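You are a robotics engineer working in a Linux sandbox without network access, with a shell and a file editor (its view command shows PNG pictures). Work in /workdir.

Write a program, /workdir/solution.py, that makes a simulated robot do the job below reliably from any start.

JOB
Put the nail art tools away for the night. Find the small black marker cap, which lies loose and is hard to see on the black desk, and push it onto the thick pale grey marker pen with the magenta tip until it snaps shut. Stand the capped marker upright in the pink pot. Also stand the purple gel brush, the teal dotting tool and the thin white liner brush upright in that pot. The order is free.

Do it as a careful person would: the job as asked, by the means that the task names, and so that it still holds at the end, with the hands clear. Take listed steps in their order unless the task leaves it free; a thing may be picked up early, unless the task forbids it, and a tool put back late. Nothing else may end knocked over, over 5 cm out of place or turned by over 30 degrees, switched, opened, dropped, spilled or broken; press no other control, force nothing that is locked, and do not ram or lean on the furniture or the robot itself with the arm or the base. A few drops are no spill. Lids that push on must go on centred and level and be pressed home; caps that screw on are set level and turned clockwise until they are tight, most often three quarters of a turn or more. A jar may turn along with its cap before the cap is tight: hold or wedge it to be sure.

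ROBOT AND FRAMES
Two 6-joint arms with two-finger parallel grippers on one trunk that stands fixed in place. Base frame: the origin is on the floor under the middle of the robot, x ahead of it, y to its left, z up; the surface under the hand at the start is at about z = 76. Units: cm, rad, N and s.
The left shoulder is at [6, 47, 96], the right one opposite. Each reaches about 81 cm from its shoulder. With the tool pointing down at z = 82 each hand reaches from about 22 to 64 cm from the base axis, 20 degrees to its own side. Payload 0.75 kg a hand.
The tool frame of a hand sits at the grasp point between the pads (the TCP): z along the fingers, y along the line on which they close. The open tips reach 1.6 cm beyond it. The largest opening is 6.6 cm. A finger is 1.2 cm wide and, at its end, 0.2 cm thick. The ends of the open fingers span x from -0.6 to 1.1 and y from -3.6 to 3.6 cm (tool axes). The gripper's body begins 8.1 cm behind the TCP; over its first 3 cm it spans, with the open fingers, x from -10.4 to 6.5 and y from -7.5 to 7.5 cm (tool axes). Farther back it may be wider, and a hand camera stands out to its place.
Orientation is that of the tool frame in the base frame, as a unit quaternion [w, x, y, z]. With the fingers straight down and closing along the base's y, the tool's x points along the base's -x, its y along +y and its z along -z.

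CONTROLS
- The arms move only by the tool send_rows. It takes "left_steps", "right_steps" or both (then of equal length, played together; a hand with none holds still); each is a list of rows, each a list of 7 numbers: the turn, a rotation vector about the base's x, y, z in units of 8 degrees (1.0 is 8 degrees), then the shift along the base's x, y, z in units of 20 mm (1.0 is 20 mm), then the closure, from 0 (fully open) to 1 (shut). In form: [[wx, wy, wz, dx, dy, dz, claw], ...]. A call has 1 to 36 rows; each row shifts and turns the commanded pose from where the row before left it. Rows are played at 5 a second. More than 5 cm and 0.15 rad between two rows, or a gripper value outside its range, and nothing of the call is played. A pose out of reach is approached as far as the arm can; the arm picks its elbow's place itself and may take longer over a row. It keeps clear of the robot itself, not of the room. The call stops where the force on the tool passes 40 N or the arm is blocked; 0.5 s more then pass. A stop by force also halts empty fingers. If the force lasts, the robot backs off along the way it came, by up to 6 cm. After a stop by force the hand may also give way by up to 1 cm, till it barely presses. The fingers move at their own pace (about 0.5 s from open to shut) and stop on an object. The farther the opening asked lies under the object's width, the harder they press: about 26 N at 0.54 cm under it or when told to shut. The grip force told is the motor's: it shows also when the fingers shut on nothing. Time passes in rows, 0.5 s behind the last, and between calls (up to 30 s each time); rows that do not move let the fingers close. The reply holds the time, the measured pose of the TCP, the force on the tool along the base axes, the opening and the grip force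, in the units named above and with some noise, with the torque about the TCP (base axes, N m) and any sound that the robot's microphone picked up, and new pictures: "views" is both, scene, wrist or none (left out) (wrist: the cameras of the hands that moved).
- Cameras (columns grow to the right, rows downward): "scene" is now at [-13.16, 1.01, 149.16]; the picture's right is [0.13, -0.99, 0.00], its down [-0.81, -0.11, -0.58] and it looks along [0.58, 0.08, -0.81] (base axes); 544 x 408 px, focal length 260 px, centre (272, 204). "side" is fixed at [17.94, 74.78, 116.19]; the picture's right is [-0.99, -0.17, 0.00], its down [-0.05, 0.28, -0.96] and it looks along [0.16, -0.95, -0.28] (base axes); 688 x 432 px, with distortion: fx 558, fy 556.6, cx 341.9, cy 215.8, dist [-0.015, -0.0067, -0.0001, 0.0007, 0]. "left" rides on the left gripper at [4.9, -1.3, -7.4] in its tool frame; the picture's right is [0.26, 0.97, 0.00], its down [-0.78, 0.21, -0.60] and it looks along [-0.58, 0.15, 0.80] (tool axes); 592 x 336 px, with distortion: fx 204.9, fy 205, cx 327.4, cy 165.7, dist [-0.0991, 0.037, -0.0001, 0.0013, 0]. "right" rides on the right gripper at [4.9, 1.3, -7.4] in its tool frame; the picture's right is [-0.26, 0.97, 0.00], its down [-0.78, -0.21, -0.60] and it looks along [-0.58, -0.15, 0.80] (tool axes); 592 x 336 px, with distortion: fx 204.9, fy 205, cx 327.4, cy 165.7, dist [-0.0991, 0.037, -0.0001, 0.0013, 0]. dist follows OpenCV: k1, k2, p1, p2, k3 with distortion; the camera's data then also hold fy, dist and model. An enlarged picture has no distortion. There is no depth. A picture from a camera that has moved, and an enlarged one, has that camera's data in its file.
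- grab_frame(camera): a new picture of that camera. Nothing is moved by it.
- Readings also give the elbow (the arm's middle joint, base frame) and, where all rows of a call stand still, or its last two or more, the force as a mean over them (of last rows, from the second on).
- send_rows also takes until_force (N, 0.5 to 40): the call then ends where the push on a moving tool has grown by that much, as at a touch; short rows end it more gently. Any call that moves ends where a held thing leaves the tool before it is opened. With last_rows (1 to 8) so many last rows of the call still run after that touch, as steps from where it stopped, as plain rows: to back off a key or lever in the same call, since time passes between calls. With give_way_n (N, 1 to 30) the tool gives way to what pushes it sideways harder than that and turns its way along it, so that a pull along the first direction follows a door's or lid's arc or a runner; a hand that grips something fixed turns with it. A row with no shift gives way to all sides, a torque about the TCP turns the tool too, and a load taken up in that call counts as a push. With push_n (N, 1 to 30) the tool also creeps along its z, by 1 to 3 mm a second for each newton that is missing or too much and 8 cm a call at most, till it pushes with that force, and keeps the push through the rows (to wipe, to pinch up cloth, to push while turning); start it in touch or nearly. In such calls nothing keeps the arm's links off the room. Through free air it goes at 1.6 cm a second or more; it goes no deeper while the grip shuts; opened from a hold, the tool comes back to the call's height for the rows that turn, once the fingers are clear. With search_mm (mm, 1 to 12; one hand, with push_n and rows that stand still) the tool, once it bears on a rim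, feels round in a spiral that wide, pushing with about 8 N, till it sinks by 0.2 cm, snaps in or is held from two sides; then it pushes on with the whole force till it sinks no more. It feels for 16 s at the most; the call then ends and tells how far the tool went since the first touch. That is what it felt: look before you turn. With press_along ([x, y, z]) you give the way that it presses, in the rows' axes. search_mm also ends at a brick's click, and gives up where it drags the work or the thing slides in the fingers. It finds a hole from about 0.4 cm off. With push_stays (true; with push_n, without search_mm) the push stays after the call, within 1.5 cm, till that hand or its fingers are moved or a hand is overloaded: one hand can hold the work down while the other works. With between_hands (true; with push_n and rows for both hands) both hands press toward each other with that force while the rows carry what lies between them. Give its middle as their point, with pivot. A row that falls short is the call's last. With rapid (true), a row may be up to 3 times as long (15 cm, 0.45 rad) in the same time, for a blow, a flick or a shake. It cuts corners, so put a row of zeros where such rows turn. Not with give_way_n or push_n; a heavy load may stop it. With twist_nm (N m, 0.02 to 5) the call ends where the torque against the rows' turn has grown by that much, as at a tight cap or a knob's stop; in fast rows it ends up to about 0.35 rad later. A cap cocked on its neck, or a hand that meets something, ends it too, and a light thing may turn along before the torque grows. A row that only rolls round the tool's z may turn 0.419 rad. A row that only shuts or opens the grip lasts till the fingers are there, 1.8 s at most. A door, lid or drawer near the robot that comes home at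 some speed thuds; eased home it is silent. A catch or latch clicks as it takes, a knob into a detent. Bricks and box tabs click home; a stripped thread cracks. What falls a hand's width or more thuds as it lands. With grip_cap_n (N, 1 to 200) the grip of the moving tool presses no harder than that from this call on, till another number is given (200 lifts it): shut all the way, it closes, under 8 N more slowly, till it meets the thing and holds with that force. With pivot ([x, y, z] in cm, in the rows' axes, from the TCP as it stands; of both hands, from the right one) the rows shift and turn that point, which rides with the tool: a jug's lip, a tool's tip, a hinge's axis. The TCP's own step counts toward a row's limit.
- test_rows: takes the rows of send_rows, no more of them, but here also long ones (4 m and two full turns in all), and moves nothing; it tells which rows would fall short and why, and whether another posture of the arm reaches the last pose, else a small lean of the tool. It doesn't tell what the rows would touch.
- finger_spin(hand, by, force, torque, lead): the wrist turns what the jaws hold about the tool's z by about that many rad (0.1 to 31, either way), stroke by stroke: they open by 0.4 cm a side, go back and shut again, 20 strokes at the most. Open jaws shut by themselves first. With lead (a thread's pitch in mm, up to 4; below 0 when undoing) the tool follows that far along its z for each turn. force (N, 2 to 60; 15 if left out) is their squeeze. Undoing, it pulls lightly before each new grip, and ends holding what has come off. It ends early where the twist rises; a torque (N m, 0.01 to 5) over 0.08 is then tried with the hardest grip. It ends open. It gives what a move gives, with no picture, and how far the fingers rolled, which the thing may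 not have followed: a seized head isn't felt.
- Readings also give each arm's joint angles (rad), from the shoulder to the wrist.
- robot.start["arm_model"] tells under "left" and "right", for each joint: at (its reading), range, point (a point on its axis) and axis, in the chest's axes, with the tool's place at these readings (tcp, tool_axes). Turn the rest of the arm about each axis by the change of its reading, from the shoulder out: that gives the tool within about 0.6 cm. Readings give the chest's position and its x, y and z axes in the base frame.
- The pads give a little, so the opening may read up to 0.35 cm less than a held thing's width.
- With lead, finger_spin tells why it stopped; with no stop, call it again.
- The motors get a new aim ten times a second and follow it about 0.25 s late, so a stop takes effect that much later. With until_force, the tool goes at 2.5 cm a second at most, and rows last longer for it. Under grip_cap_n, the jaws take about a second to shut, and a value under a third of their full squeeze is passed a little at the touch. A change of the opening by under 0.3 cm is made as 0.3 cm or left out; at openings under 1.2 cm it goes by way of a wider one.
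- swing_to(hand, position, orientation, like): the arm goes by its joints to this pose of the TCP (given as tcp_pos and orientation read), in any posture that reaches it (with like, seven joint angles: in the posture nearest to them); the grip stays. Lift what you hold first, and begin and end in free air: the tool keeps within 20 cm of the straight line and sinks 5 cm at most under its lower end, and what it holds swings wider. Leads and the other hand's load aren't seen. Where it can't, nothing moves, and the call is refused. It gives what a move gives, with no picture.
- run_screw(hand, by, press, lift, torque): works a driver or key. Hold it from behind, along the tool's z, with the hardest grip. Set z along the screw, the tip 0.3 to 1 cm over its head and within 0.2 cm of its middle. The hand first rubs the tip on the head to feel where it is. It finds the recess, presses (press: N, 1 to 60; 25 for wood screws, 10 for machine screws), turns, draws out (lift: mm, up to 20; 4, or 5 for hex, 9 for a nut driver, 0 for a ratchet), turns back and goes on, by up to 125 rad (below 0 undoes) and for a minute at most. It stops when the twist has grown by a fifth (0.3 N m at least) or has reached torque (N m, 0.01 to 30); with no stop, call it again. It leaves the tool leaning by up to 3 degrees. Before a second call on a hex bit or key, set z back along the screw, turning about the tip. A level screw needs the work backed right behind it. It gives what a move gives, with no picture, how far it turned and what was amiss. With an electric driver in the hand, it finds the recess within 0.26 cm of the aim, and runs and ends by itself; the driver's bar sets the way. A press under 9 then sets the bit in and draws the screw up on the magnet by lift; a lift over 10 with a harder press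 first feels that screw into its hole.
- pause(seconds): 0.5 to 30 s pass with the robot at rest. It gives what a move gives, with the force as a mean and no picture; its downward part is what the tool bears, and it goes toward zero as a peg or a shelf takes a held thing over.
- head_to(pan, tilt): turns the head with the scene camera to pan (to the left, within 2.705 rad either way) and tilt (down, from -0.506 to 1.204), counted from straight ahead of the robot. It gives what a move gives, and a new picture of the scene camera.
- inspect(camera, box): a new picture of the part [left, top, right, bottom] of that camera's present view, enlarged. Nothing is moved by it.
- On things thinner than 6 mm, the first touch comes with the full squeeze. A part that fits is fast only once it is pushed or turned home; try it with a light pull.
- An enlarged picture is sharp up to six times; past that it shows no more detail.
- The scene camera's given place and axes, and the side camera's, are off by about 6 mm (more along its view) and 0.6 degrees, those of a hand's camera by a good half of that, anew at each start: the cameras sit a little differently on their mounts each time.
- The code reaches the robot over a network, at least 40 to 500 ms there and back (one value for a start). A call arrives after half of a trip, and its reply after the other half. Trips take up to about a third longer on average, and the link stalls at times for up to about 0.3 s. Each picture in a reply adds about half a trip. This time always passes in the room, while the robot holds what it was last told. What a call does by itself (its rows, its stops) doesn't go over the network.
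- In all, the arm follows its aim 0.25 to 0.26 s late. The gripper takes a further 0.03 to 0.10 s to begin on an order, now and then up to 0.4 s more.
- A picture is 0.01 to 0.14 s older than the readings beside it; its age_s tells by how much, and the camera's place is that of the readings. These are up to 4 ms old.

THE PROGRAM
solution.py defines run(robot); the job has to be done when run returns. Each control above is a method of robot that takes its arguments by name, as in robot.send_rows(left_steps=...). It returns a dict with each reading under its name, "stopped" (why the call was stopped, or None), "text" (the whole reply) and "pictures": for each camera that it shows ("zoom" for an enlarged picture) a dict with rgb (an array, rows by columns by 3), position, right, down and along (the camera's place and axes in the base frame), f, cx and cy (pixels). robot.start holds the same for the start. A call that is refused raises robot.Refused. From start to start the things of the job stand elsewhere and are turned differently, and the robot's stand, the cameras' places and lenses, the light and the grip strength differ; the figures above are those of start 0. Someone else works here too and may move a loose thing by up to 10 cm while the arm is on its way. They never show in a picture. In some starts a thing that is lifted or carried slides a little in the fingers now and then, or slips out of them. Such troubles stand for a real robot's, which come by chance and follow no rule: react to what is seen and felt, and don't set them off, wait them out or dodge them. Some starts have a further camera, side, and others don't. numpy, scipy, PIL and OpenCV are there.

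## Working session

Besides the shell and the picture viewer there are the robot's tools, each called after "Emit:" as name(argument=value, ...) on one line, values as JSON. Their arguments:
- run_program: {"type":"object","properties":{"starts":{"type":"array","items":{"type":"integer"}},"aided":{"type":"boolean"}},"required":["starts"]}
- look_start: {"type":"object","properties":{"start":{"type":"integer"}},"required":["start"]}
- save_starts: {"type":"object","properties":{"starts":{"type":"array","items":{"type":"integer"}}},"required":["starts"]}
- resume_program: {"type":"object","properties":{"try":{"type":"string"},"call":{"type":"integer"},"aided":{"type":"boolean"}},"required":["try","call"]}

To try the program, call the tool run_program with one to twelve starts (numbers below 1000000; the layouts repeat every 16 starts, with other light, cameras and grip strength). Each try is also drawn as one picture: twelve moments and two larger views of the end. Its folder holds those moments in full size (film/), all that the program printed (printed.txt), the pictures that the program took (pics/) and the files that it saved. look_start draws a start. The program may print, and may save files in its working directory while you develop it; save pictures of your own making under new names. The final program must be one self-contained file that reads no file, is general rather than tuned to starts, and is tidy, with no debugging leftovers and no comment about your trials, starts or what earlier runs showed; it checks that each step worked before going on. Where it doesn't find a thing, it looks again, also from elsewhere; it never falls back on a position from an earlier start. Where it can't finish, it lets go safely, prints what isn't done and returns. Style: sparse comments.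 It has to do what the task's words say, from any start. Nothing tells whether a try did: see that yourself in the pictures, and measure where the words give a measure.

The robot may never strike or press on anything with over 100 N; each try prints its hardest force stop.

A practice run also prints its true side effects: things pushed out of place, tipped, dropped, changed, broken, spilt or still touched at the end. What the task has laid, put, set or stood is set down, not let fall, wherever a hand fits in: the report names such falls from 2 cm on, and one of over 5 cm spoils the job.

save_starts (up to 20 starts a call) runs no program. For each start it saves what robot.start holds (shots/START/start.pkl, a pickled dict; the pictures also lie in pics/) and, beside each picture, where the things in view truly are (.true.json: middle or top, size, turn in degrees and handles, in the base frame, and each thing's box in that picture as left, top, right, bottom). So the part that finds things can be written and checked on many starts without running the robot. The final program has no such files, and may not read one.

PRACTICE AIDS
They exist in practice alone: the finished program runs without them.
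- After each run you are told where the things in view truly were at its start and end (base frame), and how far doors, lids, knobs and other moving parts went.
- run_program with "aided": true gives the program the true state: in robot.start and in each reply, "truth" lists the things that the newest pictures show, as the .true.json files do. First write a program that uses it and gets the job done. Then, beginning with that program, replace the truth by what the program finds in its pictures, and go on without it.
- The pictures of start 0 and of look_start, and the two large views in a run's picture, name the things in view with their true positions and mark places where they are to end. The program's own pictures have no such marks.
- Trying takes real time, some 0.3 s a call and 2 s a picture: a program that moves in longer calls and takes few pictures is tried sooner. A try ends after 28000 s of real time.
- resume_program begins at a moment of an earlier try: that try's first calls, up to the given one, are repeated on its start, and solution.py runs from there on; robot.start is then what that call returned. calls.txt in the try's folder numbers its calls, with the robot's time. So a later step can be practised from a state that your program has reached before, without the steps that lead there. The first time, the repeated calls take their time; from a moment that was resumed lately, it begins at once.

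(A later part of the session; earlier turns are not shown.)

```bash
cd /workdir && cat dev/p6_find.py dev/p4_cal.py
```

```text
class Scout(Rig):
    """Calibrates the cameras and keeps track of the things."""

    LEAST_SCORE, LEAST_SCORE_IN_POT = 0.66, 0.5
    MIDDLE = np.array([42, 0, DESK])

    def __init__(self, robot):
        super().__init__(robot)
        self.calibrated, self.overviews = False, []

    def survey(self):
        return self.look(self.head, grid((24, 60), (-36, 36), [DESK]), 0)

    def vacant(self, thing, pose):
        """Whether no other thing is known to be at that place."""
        if thing is self.pot:
            return True
        points = pose[0] + np.outer([0.45, 0.7, 0.95], pose[1]) * thing.body
        if self.pot.state == 'loose' and pose[0][2] < DESK + 0.65 and norm((points[0] - self.pot.base)[:2]) < self.pot.radius:
            return False
        beads = self.obstacles(skip=[thing, self.pot, self.cap])
        return max(bead_gap(np.r_[point, 0][None], beads) for point in points) > 0.5 * thing.radius

    def locate(self, thing, views, centre=MIDDLE, reach=50):
        """Find and measure a thing on the desk in these views; tell whether it was there."""
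        for score, pose in spot(thing, views, centre[:2], reach)[:2]:
            if score > self.LEAST_SCORE and self.vacant(thing, pose):
                before, thing.pose, thing.state = thing.base, pose, 'loose'
                measure(thing, views)
                for rod in self.rods:
                    if thing is self.pot and rod.state == 'potted':
                        rod.base = rod.base + thing.base - before
                return True
        return False

    def locate_in_pot(self, rod, views):
        for score, pose in spot_in_pot(rod, self.pot, views):
            if score > self.LEAST_SCORE_IN_POT and self.vacant(rod, pose):
                rod.pose, rod.state = pose, 'potted'
                return True
        return False

    def follow_pot(self, views):
        """Measure the pot again, in wider pictures if it has left its place; tell how far it has moved."""
        pot, before = self.pot, self.pot.base
        if not self.locate(pot, views, before, 2) and missing(pot, views):
            if not self.locate(pot, [self.look(view.camera, before, 17) for view in views], before, 14):
                raise Trouble('the pot is not where it was')
        return norm(pot.base - before)

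    def viewpoints(self, arm, target, count, distance):
        """Joint readings, unlike each other, from which a hand's camera has a clear view of a point."""
        rng, beads, options = np.random.default_rng(1), self.obstacles(arm), []
        screen = self.pot.beads() if self.pot.state == 'loose' and target[2] < DESK + 3 and distance < 20 else None
        for tilt, azimuth, roll, far in rng.uniform([0, -np.pi, -np.pi, 0.83], [1.0, np.pi, np.pi, 1.18], (900, 4)):
            sight = heading(azimuth) * np.sin(tilt) - Z * np.cos(tilt)
            rotation, eye = frame(sight, heading(roll)) @ about_y(0.3), target - sight * distance * far
            q = arm.joints((eye - rotation @ arm.mount[0], rotation))
            if arm.strain(q) < 0.5 and self.room(arm, q, beads) > 4:
                if screen is None or bead_gap(np.c_[np.linspace(eye, target, 12)[:-2], np.zeros(10)], screen) > 1.2:
                    options.append(q)
        options = np.reshape(options, (-1, 6))
        chosen = [options[norm(options - arm.q).argmin()]] if len(options) else []
        for _ in range(min(count, len(options)) - 1):
            apart = norm((options[:, None] - chosen) * [3, 2, 2, 1.5, 2, 0.5]).min(1)
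            chosen.append(options[apart.argmax()])
        return sorted(chosen, key=lambda q: -q[5])

    def views_of(self, target, distance, margin):
        """Pictures of a point from two sides, taken by the nearer hand."""
        arm = self.arms[int(target[1] < 0)]
        self.park(self.other(arm))
        views = []
        for q in self.viewpoints(arm, target, 2, distance):
            self.drive(arm, self.route(arm, q), rest=3)
            views.append(self.look(arm, target, margin))
        return views

    def calibrate(self):
        """Work out the errors of both arms and all cameras from the rods as they lie."""
        for arm in self.arms:
            self.park(arm)
        self.head = Head(self.call('head_to', pan=0.0, tilt=0.93)['pictures']['scene'])
        view = self.survey()
        for thing in [self.pot] + self.rods:
            self.locate(thing, [view])
        rods = [rod for rod in self.rods if rod.state == 'loose']
        if len(rods) < 2:
            raise Trouble('the tools were not found')
        views, sightings = [view], [Edges(view, rod, rod.pose, 0.1) for rod in rods]
        middle = np.mean([rod.at(rod.body / 2) for rod in rods], 0)
        for arm in self.arms:
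            size = np.tile(arm.lens['rgb'].shape[1::-1], 2)
            for k, q in enumerate(self.viewpoints(arm, middle - Y * arm.mirror * 3, 7, 25.5)):
                self.drive(arm, self.route(arm, q), rest=3)
                views.append(self.picture(arm, size * [0.185, 0, 0.895, 0.71]))
                sightings += filter(None, (sight_rod(views[-1], rod, 4.5 if k < 2 else 2) for rod in rods))
                if k < 3:
                    adjust(sightings, 20)
                    adjust(sightings, 4)
            self.park(arm)
            arm.doubt = 0.15
        adjust(sightings, 3)
        adjust([Edges(view, rod, rod.pose, 0.15) for view in views for rod in rods])
        self.calibrated, self.overviews = True, views[1:]

    def take_stock(self):
        """See from the head where the pot and the loose tools are now."""
        view = self.survey()
        for rod in self.rods:
            if rod.state == 'loose' and missing(rod, [view]):
                rod.state = 'lost'
        if not self.locate(self.pot, [view]):
            self.pot.state = 'lost'
            self.find(self.pot)
        for rod in self.rods:
            if rod.state == 'lost':
                self.locate(rod, [view])

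    def sweep(self, thing):
        """Views from the hands of one part of the desk after another, from where a thing was last seen."""
        last = self.MIDDLE if thing.base is None else thing.base
        for target in sorted(grid((29, 42, 55), (-25, -8, 8, 25), [DESK]), key=lambda target: norm(target - last)):
            views = self.views_of(target, 25, 13)
            if views:
                yield views, target, 13

    def find(self, thing):
        """Look for a lost thing, from the head and then from the hands."""
        if thing.state != 'lost':
            return
        if thing is self.cap:
            return self.find_cap()
        if thing.is_rod and self.locate_in_pot(thing, self.views_of(self.pot.at(8), 24, 10) + [self.view_of_pot(self.head)]):
            return
        for views, centre, reach in self.sweep(thing):
            if self.locate(thing, views, centre, reach):
                return
        raise Trouble(f'the {thing.name} is not to be seen')

    def find_cap(self):
        """Go and look closely at the dark spots on the desk, the likeliest first."""
        cap, tried = self.cap, []
        tiles = [self.look(self.head, (x, y, DESK), 0) for x in (33, 50) for y in (-14, 14)]
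        first, self.overviews = (self.overviews + tiles, self.MIDDLE, 50), []
        for views, centre, reach in itertools.chain([first], self.sweep(cap)):
            spots = [pose[0] + pose[1] for score, pose in spot(cap, views, centre[:2], reach, 8) if score > 0.35 and self.vacant(cap, pose)]
            for place in spots[:6 if reach > 20 else 2]:
                if all(norm(place - other) > 1.5 for other in tried):
                    tried.append(place)
                    close = self.views_of(place, 16, 3)
                    if close and self.locate(cap, close, place, 2.5):
                        return
        raise Trouble('the cap is not to be seen')

    def view_of_pot(self, camera):
        return self.look(camera, self.pot.at(np.array([0, 15])), 8)


# ---------------------------------------------------------------- calibration

def floating(thing):
    """Poses near those on the desk, with a free height and pitch besides."""
    def family(x):
        base, axis = thing.lying(x[..., :3])
        return base + Z * (x[..., 3:4] - x[..., 4:5] * thing.body / 2), unit(axis + Z * x[..., 4:5])
    return family


def sight_rod(view, rod, doubt):
    """Edges of a lying rod in a view whose camera may be off by some centimetres, or None."""
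    _, x = rod.on_desk()
    family = floating(rod)
    steps = span(-doubt, doubt, 0.3)
    trials = grid(span(-doubt, doubt, 0.6), steps, span(-0.06, 0.06, 0.2 / doubt) * doubt, [0], [0])
    trials[:, :2] = trials[:, :2] @ about_z(x[2])[:2, :2].T
    spread = np.array([0.4, 0.4, 0.04, 0.4 * doubt, 0.02 * doubt])
    score, x = search(rod, [view], family, trials + np.r_[x, 0, 0], spread, keep=2)[0]
    if score < 0.35:
        return None
    x, share = fit(rod, [view], family, x, spread)
    return Edges(view, rod, family(x), 0.08) if share > 0.4 else None


def adjust(sightings, blur=1.0):
    """Fit the errors of the cameras and the places of the things on the desk to all sightings together."""
    cameras = list({e.view.camera: None for e in sightings})
    views = list({e.view: None for e in sightings})
    places = {e.thing: e.thing.on_desk() for e in sightings}
    spreads = [c.SPREAD for c in cameras] + [np.array([3, 3, 0.3])[:len(x)] for _, x in places.values()]
    cuts, spread = np.cumsum([len(s) for s in spreads])[:-1], np.concatenate(spreads)

    def residuals(z):
        parts = np.split(z * spread, cuts)
        for camera, error in zip(cameras, parts):
            camera.error = error
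        for (thing, (family, x)), shift in zip(places.items(), parts[len(cameras):]):
            thing.pose = family(x + shift)
        for view in views:
            view.place()
        return np.concatenate([soften(e.misfit(e.thing.pose) / blur) for e in sightings] + [z])

    z = np.zeros(len(spread))
    z[:cuts[len(cameras) - 1]] = np.concatenate([c.error / c.SPREAD for c in cameras])
    residuals(least_squares(residuals, z, max_nfev=15, ftol=1e-4).x)
```

```bash
cd /workdir && cat dev/p2_vision.py
```

```text
# ---------------------------------------------------------------- things

class Thing:
    """A solid of revolution: radius over the distance from its base, and where it was last seen."""

    def __init__(self, name, colour, profile, length=None, tip=None):
        self.name, self.colour, self.tip = name, colour, tip
        self.profile = np.array(profile, float)
        self.body = self.profile[-1, 0]
        self.length = length or self.body
        self.radius = self.profile[:, 1].max()
        self.is_rod = self.length > 10
        self.base = self.axis = None
        self.state = 'lost'

    @property
    def pose(self):
        return self.base, self.axis

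    @pose.setter
    def pose(self, pose):
        self.base, self.axis = pose

    def at(self, s):
        return self.base + np.multiply.outer(s, self.axis)

    def beads(self, pose=None):
        """Spheres (x, y, z, radius) that stand for it where clearances are reckoned."""
        base, axis = pose or self.pose
        if self.radius > 2:
            ring = heading(np.arange(20) * np.pi / 10) * (self.radius - 0.2)
            points = np.concatenate([base + ring + Z * h for h in span(0.3, self.length - 0.25, 1.2)])
            return np.c_[points, np.full(len(points), 0.25)]
        s = span(0.3, self.length - 0.2, 0.6)
        return np.c_[base + np.outer(s, axis), np.interp(s, *self.profile.T, right=0.6 if self.tip == 'black' else 0.3)]

    def lying(self, x):
        """Poses on the desk from the middle's x, y and the heading."""
        axis = heading(x[..., 2])
        return x * [1, 1, 0] + Z * (DESK + self.radius) - axis * self.body / 2, axis

    def standing(self, x):
        base = x[..., :1] * X + x[..., 1:2] * Y + Z * DESK
        return base, base * 0 + Z

    def on_desk(self):
        """The way it rests on the desk, and the numbers that say where."""
        if abs(self.axis[2]) > 0.7:
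            return self.standing, self.base[:2]
        return self.lying, np.r_[self.at(self.body / 2)[:2], bearing(self.axis)]


def make_things():
    handle = [(0, 0.2), (1.2, 0.4), (10.5, 0.4)]
    return {thing.name: thing for thing in (
        Thing('marker', 'white', [(0, 0.38), (0.3, 0.56), (10.1, 0.58)], 11.8, 'magenta'),
        Thing('gel brush', 'purple', handle, 14.2, 'tan'),
        Thing('dotting tool', 'teal', handle, 14.5),
        Thing('liner brush', 'white', handle, 14.6, 'tan'),
        Thing('cap', 'black', [(0, 0.61), (0.8, 0.61), (1.65, 0.47), (2.2, 0.3)]),
        Thing('pot', 'pink', [(0, 3.05), (7.5, 3.3)]))}


POT_FLOOR, POT_MOUTH = 0.7, 2.9
FULL_OPENING = 6.6
FINGERTIP = np.array([0.36, 0, 1.6])
FINGERTIP_HALF_WIDTH = 0.51
GRIPPER_BODY = [[(-2.2, 2.2), (-7.7, 7.7), (-10.5, -7.6)], [(-3.6, 3.6), (-4.5, 4.5), (-10.5, -7.6)],
                [(-11.6, -3), (-2.5, 2.5), (-15.2, -9.8)], [(-3.8, 3), (-3, 3), (-23, -10)],
                [(2, 6.7), (-3.2, 3.2), (-11, -9)], [(2, 6.7), (-3.2, 3.2), (-9, -7.2)]]


def finger_section(side, opening, z):
    depth = FINGERTIP[2] - z
    xs = FINGERTIP[0] - FINGERTIP_HALF_WIDTH - 0.4 * min(depth, 6.5), FINGERTIP[0] + FINGERTIP_HALF_WIDTH + 0.235 * depth
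    ys = opening / 2 + 0.078 * depth, opening / 2 + 0.19 + 0.47 * min(depth, 6.5)
    return grid(xs, side * np.array(ys), [z])


@functools.cache
def hand_shape(opening):
    """The gripper as convex parts of eight corners each in the tool frame: ten of the fingers, then the body."""
    levels = (1.6, 0.6, -0.6, -2.2, -4.6, -7.6)
    fingers = [np.r_[finger_section(side, opening, a), finger_section(side, opening, b)]
               for a, b in zip(levels, levels[1:]) for side in (-1, 1)]
    return np.array(fingers + [grid(*box) for box in GRIPPER_BODY])


# ---------------------------------------------------------------- pictures

HUES = {'purple': (283, 24, 0.42), 'teal': (183, 32, 0.45), 'magenta': (320, 22, 0.5),
        'tan': (32, 18, 0.45), 'pink': (338, 36, 0.17)}


class View:
    """An undistorted picture, placed by the present calibration of the camera that took it."""

    def __init__(self, picture, camera, blocks=(), pot=None):
        self.rgb = picture['rgb'].astype(np.float32) * camera.balance
        self.f, self.centre, self.drift = picture['f'], np.array([picture['cx'], picture['cy']]), np.zeros(2)
        self.camera, self.reading, self.pot, self.maps = camera, camera.reading(picture), pot, {}
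        self.place()
        self.depth = np.full(self.rgb.shape[:2], 1e3, np.float32)
        for corners in sorted(blocks, key=lambda corners: -norm(corners.mean(0) - self.eye)):
            if ((corners - self.eye) @ self.axes[:, 2]).min() > 1:
                distance = norm(corners.mean(0) - self.eye)
                hull = cv2.convexHull(self.project(corners).astype(np.int32))
                cv2.fillConvexPoly(self.depth, hull, distance)
                cv2.polylines(self.depth, [hull], True, distance, int(2 * self.f * camera.doubt / distance) + 1)

    def place(self):
        self.eye, self.axes = self.camera.placed(self.reading)

    def project(self, points):
        local = (points - self.eye) @ self.axes
        return self.centre + self.f * (local[..., :2] / np.maximum(local[..., 2:], 0.5) + self.drift)

    def scale(self, point):
        """Pixels to the centimetre at a point."""
        return self.f / max((point - self.eye) @ self.axes[:, 2], 0.5)

    def signal(self, colour):
        """A map that is higher on things of this colour than around them."""
        if colour not in self.maps:
            rgb = cv2.GaussianBlur(self.rgb, (0, 0), 0.8)
            high, low = rgb.max(2), rgb.min(2)
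            if colour == 'black':
                value = -2.5 * np.log(ndimage.grey_opening(rgb.mean(2), 5) + 8)
            elif colour == 'white':
                value = np.log(np.maximum(2 * low - high, 0) + 25)
            else:
                hue, width, saturation = HUES[colour]
                off = (cv2.cvtColor(rgb, cv2.COLOR_RGB2HSV)[..., 0] - hue + 180) % 360 - 180
                value = np.minimum((high - low) / (high + 45) / saturation, 1) * np.clip(2 - 1.5 * abs(off) / width, 0, 1)
                value *= np.clip((high - 25) / 45, 0, 1)
            self.maps[colour] = value.astype(np.float32)
        return self.maps[colour]

    def sample(self, colour, pixels):
        return ndimage.map_coordinates(self.signal(colour), np.moveaxis(pixels[..., ::-1] - 0.5, -1, 0), order=1, mode='nearest')

    def value(self, colour, points):
        return self.sample(colour, self.project(points))

    def shows(self, points, colour=None):
        """Which points are in the picture and not behind a hand or the pot. Black is lost in front of a hand too."""
        ray = points - self.eye
        at = np.moveaxis(self.project(points)[..., ::-1] - 0.5, -1, 0)
        seen = ndimage.map_coordinates(self.depth, at, order=0) > (500 if colour == 'black' else norm(ray))
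        if self.pot is not None and colour != 'pink':
            flat, offset = ray[..., :2], (self.pot.base - self.eye)[:2]
            square = dot(flat, flat) + 1e-9
            middle = flat @ offset / square
            half = middle ** 2 - (offset @ offset - self.pot.radius ** 2) / square
            for t in (middle - np.sqrt(abs(half)), middle + np.sqrt(abs(half))):
                seen &= (half < 0) | (t < 0) | (t > 1) | (self.eye[2] + t * ray[..., 2] > DESK + self.pot.length)
        return seen


def white_balance(rgb):
    """Gains that make the mostly grey room of a wide picture neutral."""
    rgb = cv2.blur(rgb.astype(np.float32), (5, 5)).reshape(-1, 3)
    rgb = rgb[(rgb.mean(1) > 25) & (rgb.max(1) < 235)]
    if len(rgb) < 500:
        return np.ones(3, np.float32)
    return np.clip(1 / np.median(rgb / rgb.mean(1, keepdims=True), 0), 0.75, 1.3).astype(np.float32)


# ---------------------------------------------------------------- finding things

def rod_score(view, rod, base, axis):
    """How well each pose puts the rod on a bar of its colour and width, with the right tip: (sum, weight)."""
    base, axis = base[:, None], axis[:, None]
    side = unit(np.cross(axis, base + axis * 5 - view.eye))

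    def value(colour, s, across=0.0):
        return view.value(colour, base + axis * np.array(s)[:, None] + side * across)

    def bar(colour, s, inner, outer):
        inside = np.minimum(value(colour, s, inner), value(colour, s, -inner))
        return inside - np.maximum(value(colour, s, outer), value(colour, s, -outer))

    r, end = rod.radius, rod.body
    along = list(np.linspace(1.2, end - 0.5, 9))
    parts = [(along, bar(rod.colour, along, r - 0.2, r + 0.22)),
             ([-0.3], value(rod.colour, [0.4]) - value(rod.colour, [-0.45]))]
    if rod.name != 'marker':
        parts.append(([end + 0.9, end + 1.9], 1.5 * bar('white', [end + 0.9, end + 1.9], 0.05, 0.55)))
        if rod.colour != 'white':
            parts.append(([end + 0.3], value(rod.colour, [end - 0.5]) - value(rod.colour, [end + 0.5])))
        if rod.tip:
            parts.append(([13.5, 13.9], 2 * bar(rod.tip, [13.5, 13.9], 0, 0.5)))
    elif rod.tip == 'magenta':
        neck = end + np.linspace(0.3, 0.9, 5)
        parts.append((neck, 1.5 * bar(rod.tip, neck, 0.1, 0.8)))
    else:
        parts.append(([end + 0.3], value('white', [end - 0.5]) - value('white', [end + 0.5])))
        parts.append(([end + 0.8, end + 1.5], bar('black', [end + 0.8, end + 1.5], 0.2, 0.8)))
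    stations = np.concatenate([s for s, _ in parts])
    seen = view.shows(base + axis * stations[:, None])
    scores = np.clip(np.concatenate([v for _, v in parts], 1), -0.2, 0.55) / 0.55
    return (scores * seen).sum(1), seen.sum(1)


def blob_score(view, thing, base, axis):
    """How well each pose puts the outline of a squat thing on an edge of its colour: (sum, weight).

    The flat top of the standing cap is as light as the desk, so there the outline follows its near rim.
    """
    s, r = thing.profile.T
    step = max(0.09, 1.6 / view.scale(base[0])) * (2 if thing.radius > 2 else 1)
    sight = unit(base - view.eye)[:, None]
    side = unit(np.cross(axis[:, None], sight) + 1e-6)
    rise = np.cross(sight, side)
    slant, depth = dot(axis[:, None], rise)[..., None], dot(axis[:, None], sight)[..., None]
    u, v = heading(np.r_[np.arange(16) * np.pi / 8, 0, 0, 0, np.pi, np.pi, np.pi]).T[:2, None, :, None]
    width = np.hypot(u, v * depth) + 1e-6
    ring = (s * slant * v + r * width).argmax(2)[..., None]
    level = s[ring]
    level[:, 16:, 0] = np.tile([0.25, 0.45, 0.7], 2) * thing.body
    radius = np.interp(level, s, r)
    notch = np.where((thing.name == 'cap') & (level == thing.body) & (axis[:, None, 2:] > 0.7), -1, 1)
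    edge = base[:, None] + level * axis[:, None] + radius * notch * (u * side + v * depth ** 2 * rise) / width
    out = (u * side + v * rise) * step
    inner = view.value(thing.colour, edge - out)
    if thing.name == 'cap':
        core = base[:, None] + axis[:, None] * thing.body * np.array([[0.25], [0.45], [0.65]])
        inner = np.minimum(inner, view.value(thing.colour, core).min(1, keepdims=True) + 0.15)
    seen = view.shows(edge + out, thing.colour)
    scores = np.clip(inner - view.value(thing.colour, edge + out), -0.3, 0.4) / 0.4
    return (scores * seen).sum(1), seen.sum(1)


def evidence(thing, views, poses):
    base, axis = np.broadcast_arrays(*(np.atleast_2d(p) for p in poses))
    scorer = rod_score if thing.is_rod else blob_score
    return np.sum([scorer(view, thing, base, axis) for view in views], 0)


def match(thing, views, poses):
    """Score of each pose, 1 at best; poses that are mostly hidden score low."""
    total, weight = evidence(thing, views, poses)
    return total / np.maximum(weight + len(views) ** 0.5, (9 if thing.is_rod else 17) * len(views) ** 0.5)


def missing(thing, views):
    """Whether the views show a thing's place, and show that it is not there."""
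    total, weight = evidence(thing, views, thing.pose)[:, 0]
    return weight > 6 and total < 0.35 * weight


def climb(score, start, spread, rounds=6, count=90):
    """Random search with a shrinking spread for the best score near a start."""
    rng = np.random.default_rng(0)
    best, spread = np.array(start, float), np.array(spread, float)
    for k in range(rounds):
        trials = best + rng.normal(size=(count, len(best))) * spread * 0.62 ** k
        trials[0] = best
        scores = score(trials)
        best = trials[scores.argmax()]
    return best, scores.max()


def search(thing, views, family, trials, spread, keep=4):
    """The best distinct poses of a family, as (score, numbers), the best first."""
    def score(x):
        return match(thing, views, family(x))

    if not len(trials):
        return []
    scores = np.concatenate([score(part) for part in np.array_split(trials, len(trials) // 4000 + 1)])
    found = []
    for _ in range(keep):
        start = trials[scores.argmax()]
        x, value = climb(score, start, spread)
        found.append((value, x))
        scores[norm((trials - start) / spread) < 6] = -9
    return sorted(found, key=lambda item: -item[0])


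def desk_trials(thing, views, centre, reach, lying):
    """Poses worth trying on the desk around a centre: those at the spots that look most like the thing."""
    step = 0.2 if thing.length < 3 else 0.3
    around = thing.radius * 1.3 + 0.6
    xs, ys = (span(max(c - reach, low) - around, min(c + reach, high) + around, step) for c, (low, high) in zip(centre, DESK_AREA))
    points = grid(xs, ys, [DESK + (thing.radius if lying else thing.body * 0.35)])
    ring = (heading(np.arange(12) * np.pi / 6)[:, :2] * around / step).round().astype(int)
    total, count = 0, 0.5
    for view in views:
        seen = view.shows(points, thing.colour).reshape(len(xs), -1)
        value = ndimage.uniform_filter(view.value(thing.colour, points).reshape(seen.shape), 3 if step < 0.3 else 1)
        rises = [np.clip(value - np.roll(value, shift, (0, 1)), -0.5, 0.4) * np.roll(seen, shift, (0, 1)) for shift in ring]
        total, count = total + np.mean(rises, 0) * seen, count + seen
    rim = ring.max()
    contrast = np.pad((total / count)[rim:-rim, rim:-rim], rim)
    contrast = (contrast * (ndimage.maximum_filter(contrast, 3) - contrast < 0.04)).ravel()
    best = np.argsort(-contrast)[:400]
    points = points[best[contrast[best] > 0.03], :2]
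    if not lying:
        return points
    angles = np.arange(0, 2 * np.pi, np.pi / (45 if thing.is_rod else 8))
    return np.c_[np.repeat(points, len(angles), 0), np.tile(angles, len(points))]


# ---------------------------------------------------------------- measuring things

def outline(view, thing, pose, count=44):
    """Points on the silhouette as (distance along the axis, offset from it), and their image normals."""
    base, axis = pose
    spokes = heading(np.arange(32) * np.pi / 16) @ frame(axis, view.eye - base + 1e-4).T
    s = np.repeat(thing.profile[:, 0], 32)
    offsets = np.concatenate([spokes * r for r in thing.profile[:, 1]])
    pixels = view.project(base + np.outer(s, axis) + offsets)
    hull = cv2.convexHull(pixels.astype(np.float32), returnPoints=False)[:, 0]
    after = np.roll(hull, -1)
    sides = pixels[after] - pixels[hull]
    weights = norm(sides) + 0.25 * norm(sides).mean()
    run = (np.arange(count) + 0.5) / count * weights.sum()
    k = np.searchsorted(np.cumsum(weights), run)
    t = 1 - (np.cumsum(weights)[k] - run) / weights[k]
    s = s[hull[k]] * (1 - t) + s[after[k]] * t
    offsets = offsets[hull[k]] * (1 - t[:, None]) + offsets[after[k]] * t[:, None]
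    normals = unit(sides[k, ::-1] * [1, -1])
    return s, offsets, normals * np.sign(dot(normals, pixels[hull[k]] - pixels[hull].mean(0)))[:, None]


def find_edges(view, colour, pixels, normals, reach):
    """Where the signal falls most along each normal, and which of these edges are clear."""
    steps = np.arange(-np.ceil(reach) - 3, np.ceil(reach) + 3.1, 0.5)
    lines = pixels[:, None] + steps[:, None] * normals[:, None]
    along = normals[:, None, ::-1] * [1, -1]
    profile = np.mean([view.sample(colour, lines + along * d) for d in (-1.5, 0, 1.5)], 0)
    fall = -ndimage.gaussian_filter1d(profile, 2, axis=1, order=1, mode='nearest') * 7
    k = (fall * (1 - 0.4 * (steps / steps[-1]) ** 2))[:, 4:-4].argmax(1) + 4
    rows = np.arange(len(k))
    before, peak, after = fall[rows, k - 1], fall[rows, k], fall[rows, k + 1]
    shift = steps[k] + 0.5 * np.clip((after - before) / np.maximum(4 * peak - 2 * before - 2 * after, 1e-6), -1, 1)
    return pixels + shift[:, None] * normals, (peak > 0.12) & (k > 4) & (k < len(steps) - 5)


class Edges:
    """Edges of one thing as measured in one view."""

    def __init__(self, view, thing, pose, reach):
        self.view, self.thing = view, thing
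        base, axis = pose
        middle = base + axis * thing.body / 2
        reach = max(reach * view.scale(middle), 1.5)
        self.noise = 0.5 + 0.015 * view.scale(middle)
        s, offsets, normals = outline(view, thing, pose)
        groups = [(thing.colour, s, offsets, normals)]
        if thing.is_rod:
            keep = s < thing.body - 0.15
            groups = [(thing.colour, s[keep], offsets[keep], normals[keep])] + self.tip_edges(pose)
        elif thing.name == 'cap' and axis[2] > 0.7 and view.eye[2] > base[2] + thing.body:
            offsets[s > thing.body - 1e-3] *= -1
        parts = []
        for colour, s, offsets, normals in groups:
            points = base + np.outer(s, axis) + offsets
            found, clear = find_edges(view, colour, view.project(points), normals, reach)
            outward = normals @ view.axes[:, :2].T * 3 / view.scale(middle)
            shown = view.shows(points, colour) & view.shows(points + outward, colour)
            parts.append((s, offsets, normals, found, clear & shown, shown))
        s, offsets, normals, found, clear, shown = (np.concatenate(p) for p in zip(*parts))
        self.s, self.offsets, self.normals, self.pixels = s[clear], offsets[clear], normals[clear], found[clear]
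        self.expected = shown.sum()

    def tip_edges(self, pose):
        """The seam at the end of a rod's body and the flanks of the marker's neck."""
        (base, axis), thing, view = pose, self.thing, self.view
        seam = base + axis * thing.body
        facing, side, _ = frame(axis, view.eye - seam).T
        forward = unit(view.project(seam + axis * 0.1) - view.project(seam))
        fan = np.array([-0.45, -0.15, 0.15, 0.45])[:, None]
        arc, at_seam = facing * np.cos(fan) + side * np.sin(fan), np.full(4, thing.body)
        if thing.tip != 'magenta':
            plain = thing.colour == 'white' and thing.tip == 'tan'
            return [] if plain else [(thing.colour, at_seam, arc * thing.radius, np.tile(forward, (4, 1)))]
        hidden = (view.eye - seam) @ axis < 0
        across = forward[::-1] * [1, -1]
        across *= np.sign(across @ (view.project(seam + side * 0.1) - view.project(seam)))
        signs = np.array([1, -1] * 3)[:, None]
        s, r = np.repeat([0.35, 0.6, 1.5], 2), np.repeat([0.46, 0.46, 0.09], 2)[:, None]
        return [('magenta', at_seam, arc * (0.6 if hidden else 0.46), np.tile(-forward, (4, 1))),
                ('magenta', thing.body + s, signs * side * r, signs * across)]

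    def misfit(self, pose):
        points = pose[0] + np.outer(self.s, pose[1]) + self.offsets
        return dot(self.view.project(points) - self.pixels, self.normals) / self.noise

    def agreeing(self, pose):
        return int((abs(self.misfit(pose)) < 2.5).sum())


def soften(misfit):
    """Residuals whose squares make a cost that all but ignores outliers."""
    return np.sign(misfit) * 1.5 * np.sqrt(np.log1p((misfit / 1.5) ** 2))


def fit(thing, views, family, start, spread, reaches=(0.25, 0.12, 0.07), drifting=()):
    """Refine a pose of a family on the edges in the views: its numbers, and the share of edges that agree.

    The aim of the drifting views is corrected along with it.
    """
    def numbers(z):
        for view, drift in zip(drifting, z[len(start):].reshape(-1, 2)):
            view.drift = 0.005 * drift
        return start + z[:len(start)] * spread

    z = np.zeros(len(start) + 2 * len(drifting))
    for reach in reaches:
        pose = family(numbers(z))
        edges = [Edges(view, thing, pose, reach) for view in views]

        def residuals(z):
            pose = family(numbers(z))
            return np.concatenate([soften(e.misfit(pose) * min(1, 0.1 / reach)) for e in edges] + [z])

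        z = least_squares(residuals, z, max_nfev=20).x
    x = numbers(z)
    return x, sum(e.agreeing(family(x)) for e in edges) / (sum(e.expected for e in edges) + 3)


def spot(thing, views, centre, reach, keep=4):
    """Search the desk around a centre for a thing: (score, pose) of the likeliest places, the best first.

    One view cannot tell a standing cap from a lying one, so then it is taken to rest as it did.
    """
    postures, found = [thing.is_rod], []
    if thing.name == 'cap':
        postures = [False, True] if len(views) > 1 or thing.base is None else [thing.axis[2] < 0.7]
    for lying in postures:
        family = thing.lying if lying else thing.standing
        spread = np.array([0.3, 0.3, 0.5 / thing.length] if lying else [0.15 * thing.radius + 0.1] * 2)
        handicap = 0.06 if lying and not thing.is_rod else 0
        trials = desk_trials(thing, views, centre, reach, lying)
        found += [(score - handicap, family(x)) for score, x in search(thing, views, family, trials, spread, keep)]
    return sorted(found, key=lambda item: -item[0])


def spot_in_pot(rod, pot, views):
    """Search the pot for a rod: (score, pose) of the likeliest ways for it to stand there, the best first."""
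    def family(x):
        butt, mouth = (pot.base + x[..., k:k + 2] @ [X, Y] + Z * height for k, height in ((0, POT_FLOOR), (2, pot.length)))
        return butt, unit(mouth - butt)

    trials = grid(span(-2.5, 2.5, 0.5), span(-2.5, 2.5, 0.5), np.arange(48) * np.pi / 24)
    trials = trials[norm(trials[:, :2]) < 2.6]
    trials = np.c_[trials[:, :2], heading(trials[:, 2])[:, :2] * (POT_MOUTH - rod.radius)]
    return [(score, family(x)) for score, x in search(rod, views, family, trials, np.array([0.5, 0.5, 0.25, 0.25]))]


def measure(thing, views, doubt=0.4):
    """Refine where a thing rests on the desk; tell whether the views bear it out."""
    family, x = thing.on_desk()
    x, share = fit(thing, views, family, x, np.array([doubt, doubt, 0.8 * doubt / thing.length])[:len(x)])
    if share > 0.45:
        thing.pose = family(x)
    return share > 0.45
```

```bash
cd /workdir; cat dev/mock.py; cat > dev/calls.py <<'EOF'
import pickle, sys
def load(path):
    out = []
    with open(path, 'rb') as f:
        for _ in range(3000):
            try: out.append(pickle.load(f))
            except EOFError: break
    return out
if __name__ == '__main__':
    import numpy as np
    np.set_printoptions(precision=2, suppress=True, linewidth=220)
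    calls = load(sys.argv[1] + '/calls.pkl'); a, b = int(sys.argv[2]), int(sys.argv[3])
    for n, (name, k, r) in enumerate(calls):
        if a <= n <= b and name != 'inspect':
            side = 'left' if 'left_steps' in k else 'right'
            rows = np.array(k.get(side + '_steps', [[0] * 7]))
            print(n, name, side, len(rows), 'sum', rows[:, :6].sum(0) * [.1396, .1396, .1396, 2, 2, 2], 'pos', np.array(r[side + '_tcp_pos']), 'q', np.array(r[side + '_joint angles']), 'F', np.array(r[side + '_contact_force']).round(), r[side + '_gripper_width'], r.get('stopped'))
EOF
python3 dev/calls.py runs/009_start0 0 60
```

```text
"""Crude stand-in for the simulator: kinematics with dead bands and errors, flat-shaded pictures, sticky grasps."""
import sys,pickle,json,glob,runpy,os,numpy as np,cv2,types
G={};exec(''.join(open(f'/workdir/dev/{p}.py').read() for p in('p1_core','p2_vision','p3_arm')),G);globals().update({k:v for k,v in G.items() if k[0]!='_'})
COL=dict(white=(235,235,235),purple=(185,120,225),teal=(60,190,195),black=(22,22,22),pink=(215,170,185),magenta=(150,40,110),tan=(215,160,95),metal=(190,190,190))
NM={'marker':'marker pen','cap':'marker cap','pot':'brush pot'}
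class Mock:
    class Refused(Exception): pass
    def __init__(s,n,trouble=0):
        s.rng=np.random.default_rng(n);s.start=st=pickle.load(open(f'/workdir/shots/{n%16}/start.pkl','rb'));th={}
        for f in glob.glob(f'/workdir/shots/{n%16}/pics/*.true.json'):
            for t in json.load(open(f))['things']: th[t['name']]=t
        s.T=make_things();s.t=0;s.trouble=trouble;s.moved=set();s.notes=[]
        for k,t in s.T.items():
            c=np.array(th[NM.get(k,k)]['centre']);t.state='loose'
            t.pose=(c+X*t.length/2,-X) if t.is_rod else (c*[1,1,0]+Z*76,Z)
        s.A={h:Arm(h,st) for h in SIDES}
        for a in s.A.values(): a.error=a.SPREAD*s.rng.normal(size=17)*.6;a.cmd=a.forward(a.q);a.bias=s.rng.normal(size=6)*.004
        for p in st['pictures'].values(): p['rgb']=p['rgb']*0+60
        s.head=dict(st['pictures']['scene']);s.snapped=False
    def reply(s,stopped=None,sound=''):
        r=dict(stopped=stopped,text=sound,time=s.t,pictures={},truth=[dict(name=NM.get(k,k),centre=t.at(t.length/2),tilt=round(float(np.degrees(np.arccos(t.axis[2]))))) for k,t in s.T.items()])
        for h,a in s.A.items():
            p,R=a.forward(a.q);q=Rotation.from_matrix(R).as_quat()
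            r.update({h+'_tcp_pos':p.round(2),h+'_orientation':np.r_[q[3],q[:3]].round(3),h+'_gripper_width':a.opening,h+'_contact_force':a.force,h+'_torque':[0,0,0],h+'_grasp_force':0})
        return r
    def fall(s,t,shift=0):
        pot=s.T['pot']
        if t.is_rod and t.axis[2]>.7 and norm((t.base-pot.base)[:2])<2.6 and t.base[2]<82:
            if t.base[2]>78: s.notes.append('fell in '+t.name)
            t.base=t.base*[1,1,0]+Z*76.7;d=unit((t.at(7)-pot.base)*[1,1,0]);t.axis=unit(pot.base+d*(2.95-t.radius)+Z*7.5-t.base);t.state='potted';return
        t.state='loose'
        if not t.is_rod and t.axis[2]>.95 and t.base[2]<76.6 and not shift: t.pose=t.standing(t.base[:2]);return
        b,m=bearing(t.axis),t.at(t.body/2)[:2]
        for _ in range(100):
            t.pose=t.lying(np.r_[m+s.rng.normal(size=2)*shift,b+s.rng.normal()*shift*.3])
            if not shift or s.free(t): break
            shift+=.05
    def free(s,t): return bead_gap(t.beads(),np.concatenate([o.beads() for o in s.T.values() if o is not t and o.state!='on']))>.3 and 24<t.at(t.body/2)[0]<60 and (t is s.T['pot'] or norm((t.at(t.body/2)-s.T['pot'].base)[:2])>3.5)
    def send_rows(s,**k):
        sound='';m,c=s.T['marker'],s.T['cap']
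        for h,a in s.A.items():
            if h+'_steps' not in k: continue
            rows=np.array(k[h+'_steps']);nz=s.rng.normal(size=3)*.11,turn(s.rng.normal(size=3)*.003);a.force=np.zeros(3);assert 1<=len(rows)<=36
            for r in rows:
                assert norm(r[:3])*np.radians(8)<=.15 and norm(r[3:6])*2<=5 and 0<=r[6]<=1,r
                s.t+=.2;a.cmd=(a.cmd[0]+r[3:6]*2,turn(r[:3]*np.radians(8))@a.cmd[1]);q=a.inverse(a.cmd[0]+nz[0],nz[1]@a.cmd[1])-a.bias-.02*np.sin(2*a.q);b=Lag.BAND*1.15
                new=np.clip(a.q,q-b,q+b);assert abs(new-a.q).max()<.7 and new[4]>.12 and abs(new[[3,5]]).max()<3.06,(new,a.q)
                a.q=new;low=a.parts()[:2,:,2].min()-76
                if a.load: low=min(low,a.carried()[0][2]-(76.7 if norm((a.carried()[0]-s.T['pot'].base)[:2])<3 else 76))
                if a.load is c and m.state=='held' and norm((a.carried()[0]-m.at(10.1))[:2])<.4:
                    d=a.carried()[0][2]-m.at(10.1)[2];low=min(low,d)
                    if d<-1.8 and not s.snapped: s.snapped=True;sound='heard: snap'
                if low<0: a.q=a.joints(shifted(a.pose(),-Z*low));a.force=-Z*low*10
                if a.load: a.load.pose=a.carried()
                if s.snapped and c.state!='held': c.pose=m.at(10.1),m.axis;c.state='on'
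                want=6.6*(1-r[6]);tip=a.pose()[0]+a.pose()[1]@(FINGERTIP-.25*Z)
                if a.load and want>2*a.load.radius:
                    t,a.load=a.load,None
                    if t is c and s.snapped: t.state='on'
                    else: s.fall(t)
                elif not a.load and want<a.opening:
                    for t in s.T.values():
                        if t.state=='loose' and t.radius<2 and want<2*t.radius<a.opening and norm(t.beads()[:,:3]-tip).min()<.7:
                            b,ax=hold_of(a.pose(),t.pose);a.load,a.hold,t.state=t,(b*[1,0,1],unit(ax*[1,0,1])),'held'
                a.opening=2*a.load.radius-.2 if a.load else want
                for t in s.T.values():
                    if t.state in('loose','potted'):
                        if hand_gap(a.pose(),a.opening,t.beads())<-.1 and headroom(a.parts()[10:].reshape(-1,3))>0: s.notes.append('hit '+t.name)
                        if a.load and bead_gap(a.load.beads(),t.beads())<-.15: s.notes.append(a.load.name+' hit '+t.name)
                    if s.trouble and t.state=='loose' and t.name not in s.moved and 4<norm(tip-t.at(t.body/2))<13 and s.rng.random()<.02 and not any(o.state=='potted' for o in s.T.values() if t is s.T['pot']):
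                        s.moved.add(t.name);old=t.pose;s.notes.append('MOVED '+t.name)
                        for _ in range(100):
                            t.pose=old[0]+heading(s.rng.uniform(0,7))*s.rng.uniform(4,10),old[1]
                            if s.free(t) and min(hand_gap(b.pose(),b.opening,t.beads()) for b in s.A.values())>1: break
                if s.trouble and a.load and not(a.load is c and s.snapped) and a.load.at(a.load.body/2)[2]>79 and 'slip'+a.load.name not in s.moved and s.rng.random()<.004:
                    t,a.load=a.load,None;s.moved.add('slip'+t.name);s.notes.append('SLIP '+t.name);s.fall(t,2);a.opening=0
                    return s.reply('the held thing left the tool')
        s.t+=.5
        return s.reply(None,sound)
    def pause(s,**k): return s.reply()
    def head_to(s,pan,tilt):
        al=heading(np.float64(pan))*np.cos(tilt)-Z*np.sin(tilt);r=-heading(np.float64(pan+np.pi/2));s.head.update(along=al,right=r,down=np.cross(al,r))
        return dict(s.reply(),pictures=dict(scene=s.head))
    def inspect(s,camera,box):
        if camera=='scene': L=s.head;told=camera_pose(L);eye,ax=told[0]+.3,told[1]
        else:
            a=s.A[camera];L=a.lens;eye,ax=a.placed(a.q);p,R=a.forward(a.q);told=p+R@a.mount[0],R@a.mount[1]
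        H,W=L['rgb'].shape[:2];assert 0<=box[0]<box[2]<=W and 0<=box[1]<box[3]<=H,box
        z=W/(box[2]-box[0]);f=L['f']*z;c=(np.array([L['cx'],L['cy']])-box[:2])*z;P=[]
        ring=lambda ax_:heading(np.arange(16)*np.pi/8)@frame(ax_,[.3,.5,.1]).T
        for t in s.T.values():
            if t.name=='pot':
                w=ring(Z)
                for i in range(16):
                    for k in range(5): P.append((np.array([t.base+w[j]*(3.05+.05*l)+Z*1.5*l for j in(i-1,i) for l in(k,k+1)]),'pink'))
                continue
            seg=[(x,np.interp(x,*t.profile.T),t.colour) for x in sorted({*t.profile[:,0],*np.arange(0,t.body,1.5)})]
            if t is s.T['marker']: seg+=[] if s.snapped else [(10.1,.46,'magenta'),(10.8,.46,'magenta'),(11.4,.11,'magenta'),(11.8,.05,'magenta')]
            elif t.is_rod: seg+=[(10.5,.3,'metal'),(13.2,.16,'metal'),(t.length,.12,t.tip or 'metal')]
            w=ring(t.axis)
            P+=[(np.r_[t.at(a[0])+w*a[1],t.at(b[0])+w*b[1]],b[2]) for a,b in zip(seg,seg[1:]) if b[0]>a[0]]
        for h,a in s.A.items(): P+=[(p,'black') for p in a.parts()[:10 if h==camera else None]]
        im=np.full((H*2,W*2,3),55,np.uint8)
        for p,col in sorted(P,key=lambda p:-norm(p[0].mean(0)-eye)):
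            l=(p-eye)@ax
            if l[:,2].min()>.8: cv2.fillConvexPoly(im,cv2.convexHull((((c+f*l[:,:2]/l[:,2:])*2-.5)*16).astype(np.int32)),COL[col],shift=4)
        im=cv2.resize(im,(W,H),interpolation=cv2.INTER_AREA)
        return dict(text='',stopped=None,truth=s.reply()['truth'],pictures=dict(zoom=dict(rgb=im,position=told[0],right=told[1][:,0],down=told[1][:,1],along=told[1][:,2],f=f,cx=c[0],cy=c[1])))
if __name__=='__main__':
    for n in sys.argv[2:]:
        d=f'/tmp/mock{n}';os.system(f'rm -rf {d}');os.makedirs(d);os.chdir(d);m=Mock(int(n),int(sys.argv[1]));runpy.run_path('/workdir/solution.py')['run'](m)
        print(n,'OK' if m.snapped and all(t.state=='potted' for t in m.T.values() if t.is_rod) else 'FAIL',round(m.t),list(dict.fromkeys(m.notes)),flush=True)
0 start right 1 sum [0. 0. 0. 0. 0. 0.] pos [ 32.5  -13.97 102.15] q [0.89 0.23 0.   1.4  0.   1.52 0.89] F [ 0. -1. -1.] 6.6 None
1 send_rows left 11 sum [-0.21 -0.26 -1.13 -1.59 18.85 -0.77] pos [ 30.92  33.07 101.52] q [ 0.38 -0.34  0.    2.09  0.19  1.23 -0.81] F [11. -6.  4.] 6.6 None
2 send_rows right 11 sum [  0.2   -0.26   1.13  -1.62 -19.17  -0.81] pos [ 31.03 -33.03 101.45] q [ 0.38 -0.34  0.    2.09  0.2   1.23 -0.82] F [12.  6.  4.] 6.6 None
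3 head_to right 1 sum [0. 0. 0. 0. 0. 0.] pos [ 31.01 -33.05 101.43] q [ 0.38 -0.34  0.    2.09  0.2   1.23 -0.82] F [11.  6.  4.] 6.6 None
5 send_rows left 24 sum [  0.     0.22   2.62   4.4  -27.17  -6.47] pos [35.21  6.36 95.02] q [ 1.01  0.5   0.    1.23 -0.16  1.38  2.53] F [-10.  17.  -2.] 6.6 None
7 send_rows left 15 sum [-0.55  0.88  0.95 13.66 13.47 -6.79] pos [48.6  19.53 88.2 ] q [0.27 0.79 0.   1.2  0.85 1.52 2.51] F [-7.  1.  3.] 6.6 None
9 send_rows left 10 sum [ -0.26  -0.24   0.6  -10.59   3.72  -2.35] pos [38.04 23.2  85.38] q [0.24 0.35 0.   2.35 1.78 0.92 1.52] F [ 10.  -3. -11.] 6.6 None
11 send_rows left 36 sum [  0.67  -1.48  -4.13 -13.61   1.46  -0.05] pos [20.62 23.24 84.43] q [0.69 0.12 0.   2.32 0.59 0.94 0.83] F [ 5. -3. -3.] 6.6 None
12 send_rows left 14 sum [ 0.44 -0.4  -1.13  0.74 -9.25  4.51] pos [21.17 14.29 89.17] q [ 1.25  0.38  0.    1.69 -0.21  1.45  0.78] F [-4. 14.  0.] 6.6 None
14 send_rows left 10 sum [ 0.3   0.13 -0.67  5.09  7.38  1.29] pos [26.36 21.6  89.64] q [ 1.21  0.33  0.    1.88 -0.53  1.46  0.15] F [  6. -14.  -4.] 6.6 None
16 send_rows left 15 sum [ 0.54 -0.4  -0.31 25.64 17.14  7.63] pos [52.14 38.41 98.1 ] q [ 0.6   0.36  0.    1.94 -1.57  1.27 -0.07] F [-1. -2.  5.] 6.6 None
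18 send_rows left 23 sum [  0.5   -0.98  -1.71 -13.88 -48.61  17.08] pos [ 43.94  -4.12 111.61] q [ 0.95  0.58  0.    1.57 -3.06  1.12  0.1 ] F [-9. 14.  3.] 6.6 None
20 send_rows left 26 sum [-2.36  0.89  0.2  -4.94 54.98 33.72] pos [ 39.95  50.25 144.99] q [ 0.22 -0.26  0.    0.92 -0.59  1.28 -0.06] F [ 2. -2. -8.] 6.6 None
21 send_rows right 23 sum [ 0.66  0.39 -2.36  0.27 34.68 -7.7 ] pos [30.94  1.15 93.7 ] q [ 1.15  0.41  0.    1.48 -0.22  0.84  2.61] F [ -7. -16.  -1.] 6.6 None
23 send_rows right 16 sum [ 0.51  1.13 -0.89 16.72 -8.7  -5.49] pos [47.5  -7.35 88.17] q [0.48 0.82 0.   1.19 1.04 1.24 2.51] F [-19.  -9.   2.] 6.6 None
25 send_rows right 32 sum [ -0.82  -1.53   2.95 -23.57  10.99   2.11] pos [24.21  3.34 88.22] q [ 1.47  0.75  0.    1.18 -0.74  1.35  1.02] F [ 0.  7. -7.] 6.6 None
27 send_rows right 32 sum [  0.83   1.91  -2.27  10.87 -14.5   -1.88] pos [ 35.09 -10.65  89.12] q [0.65 0.29 0.   2.25 2.09 0.69 0.65] F [2. 3. 6.] 6.6 None
29 send_rows right 27 sum [-0.48 -2.08  2.11  2.27  2.79  2.85] pos [37.27 -8.27 91.4 ] q [ 0.77  0.37  0.    1.63  0.4   0.88 -0.6 ] F [-12. -12.  -1.] 6.6 None
31 send_rows right 18 sum [-0.56 -1.12  1.29 -7.12  4.23  2.37] pos [30.32 -3.79 92.46] q [ 1.22  0.23  0.    1.95 -1.04  0.49 -0.67] F [ 6. 16. -4.] 6.6 None
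33 send_rows right 12 sum [-0.77  0.11  0.46  7.45  6.13  1.56] pos [37.48  2.32 95.08] q [ 1.11  0.66  0.    1.   -0.34  1.22 -2.26] F [-12. -23.  -4.] 6.6 None
35 send_rows right 21 sum [  0.71   0.59  -2.18  -6.88 -35.77   6.14] pos [ 31.01 -33.34 101.46] q [ 0.37 -0.37  0.    2.13  0.2   1.18 -0.83] F [13.  5.  4.] 6.6 None
36 send_rows left 23 sum [  0.45   1.41  -0.19  -6.    -2.93 -56.98] pos [32.69 47.9  89.08] q [ 0.38 -0.02  0.    2.34 -0.66  1.09  0.07] F [ 2. -0.  8.] 6.6 None
42 send_rows left 6 sum [-0.19 -0.09 -0.14 -0.88 -3.61 11.67] pos [31.58 44.41 99.75] q [ 0.44 -0.34  0.    2.2  -0.46  1.32 -0.26] F [ 4.  1. -9.] 6.6 None
43 send_rows right 16 sum [ -0.23  -0.58  -0.45   6.74  25.67 -18.28] pos [37.49 -8.15 83.17] q [ 1.15  0.6   0.    1.67 -0.96  0.9   1.14] F [ -6. -13.   5.] 6.6 None
45 send_rows right 16 sum [ 0.45  0.63  0.49  7.86 -5.58  2.2 ] pos [ 45.37 -13.16  85.85] q [ 0.56  0.52  0.    1.6   0.56  0.79 -0.9 ] F [3. 2. 6.] 6.6 None
47 send_rows right 12 sum [ -0.26  -0.1    0.01 -14.34 -20.01  16.43] pos [ 31.22 -33.15 101.75] q [ 0.39 -0.35  0.    2.09  0.18  1.21 -0.81] F [12.  6.  3.] 6.6 None
48 send_rows left 5 sum [ 0.01  0.01  0.01  0.22  0.17 -0.47] pos [ 31.76  44.33 100.03] q [ 0.44 -0.34  0.    2.19 -0.46  1.32 -0.25] F [-6.  3. -3.] 6.6 None
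49 send_rows left 16 sum [ -1.2    0.7    0.03  -1.46 -39.11   1.38] pos [ 30.58   5.7  101.01] q [ 0.7   0.3   0.    1.59  0.98  1.26 -0.28] F [-10.   9.  -1.] 6.6 None
50 send_rows left 11 sum [ 0.57 -1.11 -0.13  1.85 22.62  7.71] pos [ 32.82  27.7  108.66] q [ 0.7  -0.37  0.    1.93 -0.14  1.16 -0.37] F [11. -7.  7.] 6.6 None
52 send_rows left 5 sum [ 0.01  0.02 -0.    0.27 -0.46 -0.55] pos [ 32.77  27.63 108.64] q [ 0.71 -0.37  0.    1.93 -0.15  1.16 -0.36] F [-1.  3.  1.] 6.6 None
53 send_rows left 14 sum [ -0.28   1.37   0.05  -9.26 -24.61 -23.04] pos [23.49  3.24 85.08] q [ 0.83  0.67  0.    1.63  1.06  1.26 -0.45] F [-11.  12.   4.] 6.6 None
54 send_rows left 14 sum [ 0.12 -1.2  -0.16  5.58 25.18 21.21] pos [ 29.27  27.85 106.29] q [ 0.61 -0.41  0.    2.    0.13  1.22 -0.59] F [10. -6.  6.] 6.6 None
56 send_rows left 5 sum [ 0.01  0.01 -0.    0.25 -0.4  -0.41] pos [ 29.16  27.84 106.21] q [ 0.61 -0.41  0.    2.01  0.13  1.22 -0.59] F [-8.  6. -5.] 6.6 None
57 send_rows left 13 sum [  0.23   1.23   0.44  -7.71 -19.07 -23.06] pos [21.84  8.74 83.26] q [ 0.81  0.6   0.    1.77  0.91  1.26 -0.13] F [2. 0. 6.] 6.6 None
58 send_rows left 7 sum [-0.16 -0.08  0.05  3.57 -1.58  5.31] pos [24.54  7.42 86.64] q [ 0.76  0.55  0.    1.74  0.97  1.27 -0.18] F [-1. -0. -9.] 6.6 None
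59 send_rows left 14 sum [ 0.38 -1.19 -0.23  8.37 25.61 20.86] pos [ 33.82  32.33 108.89] q [ 0.56 -0.32  0.    1.84 -0.13  1.36 -0.3 ] F [11. -7.  7.] 6.6 None
```

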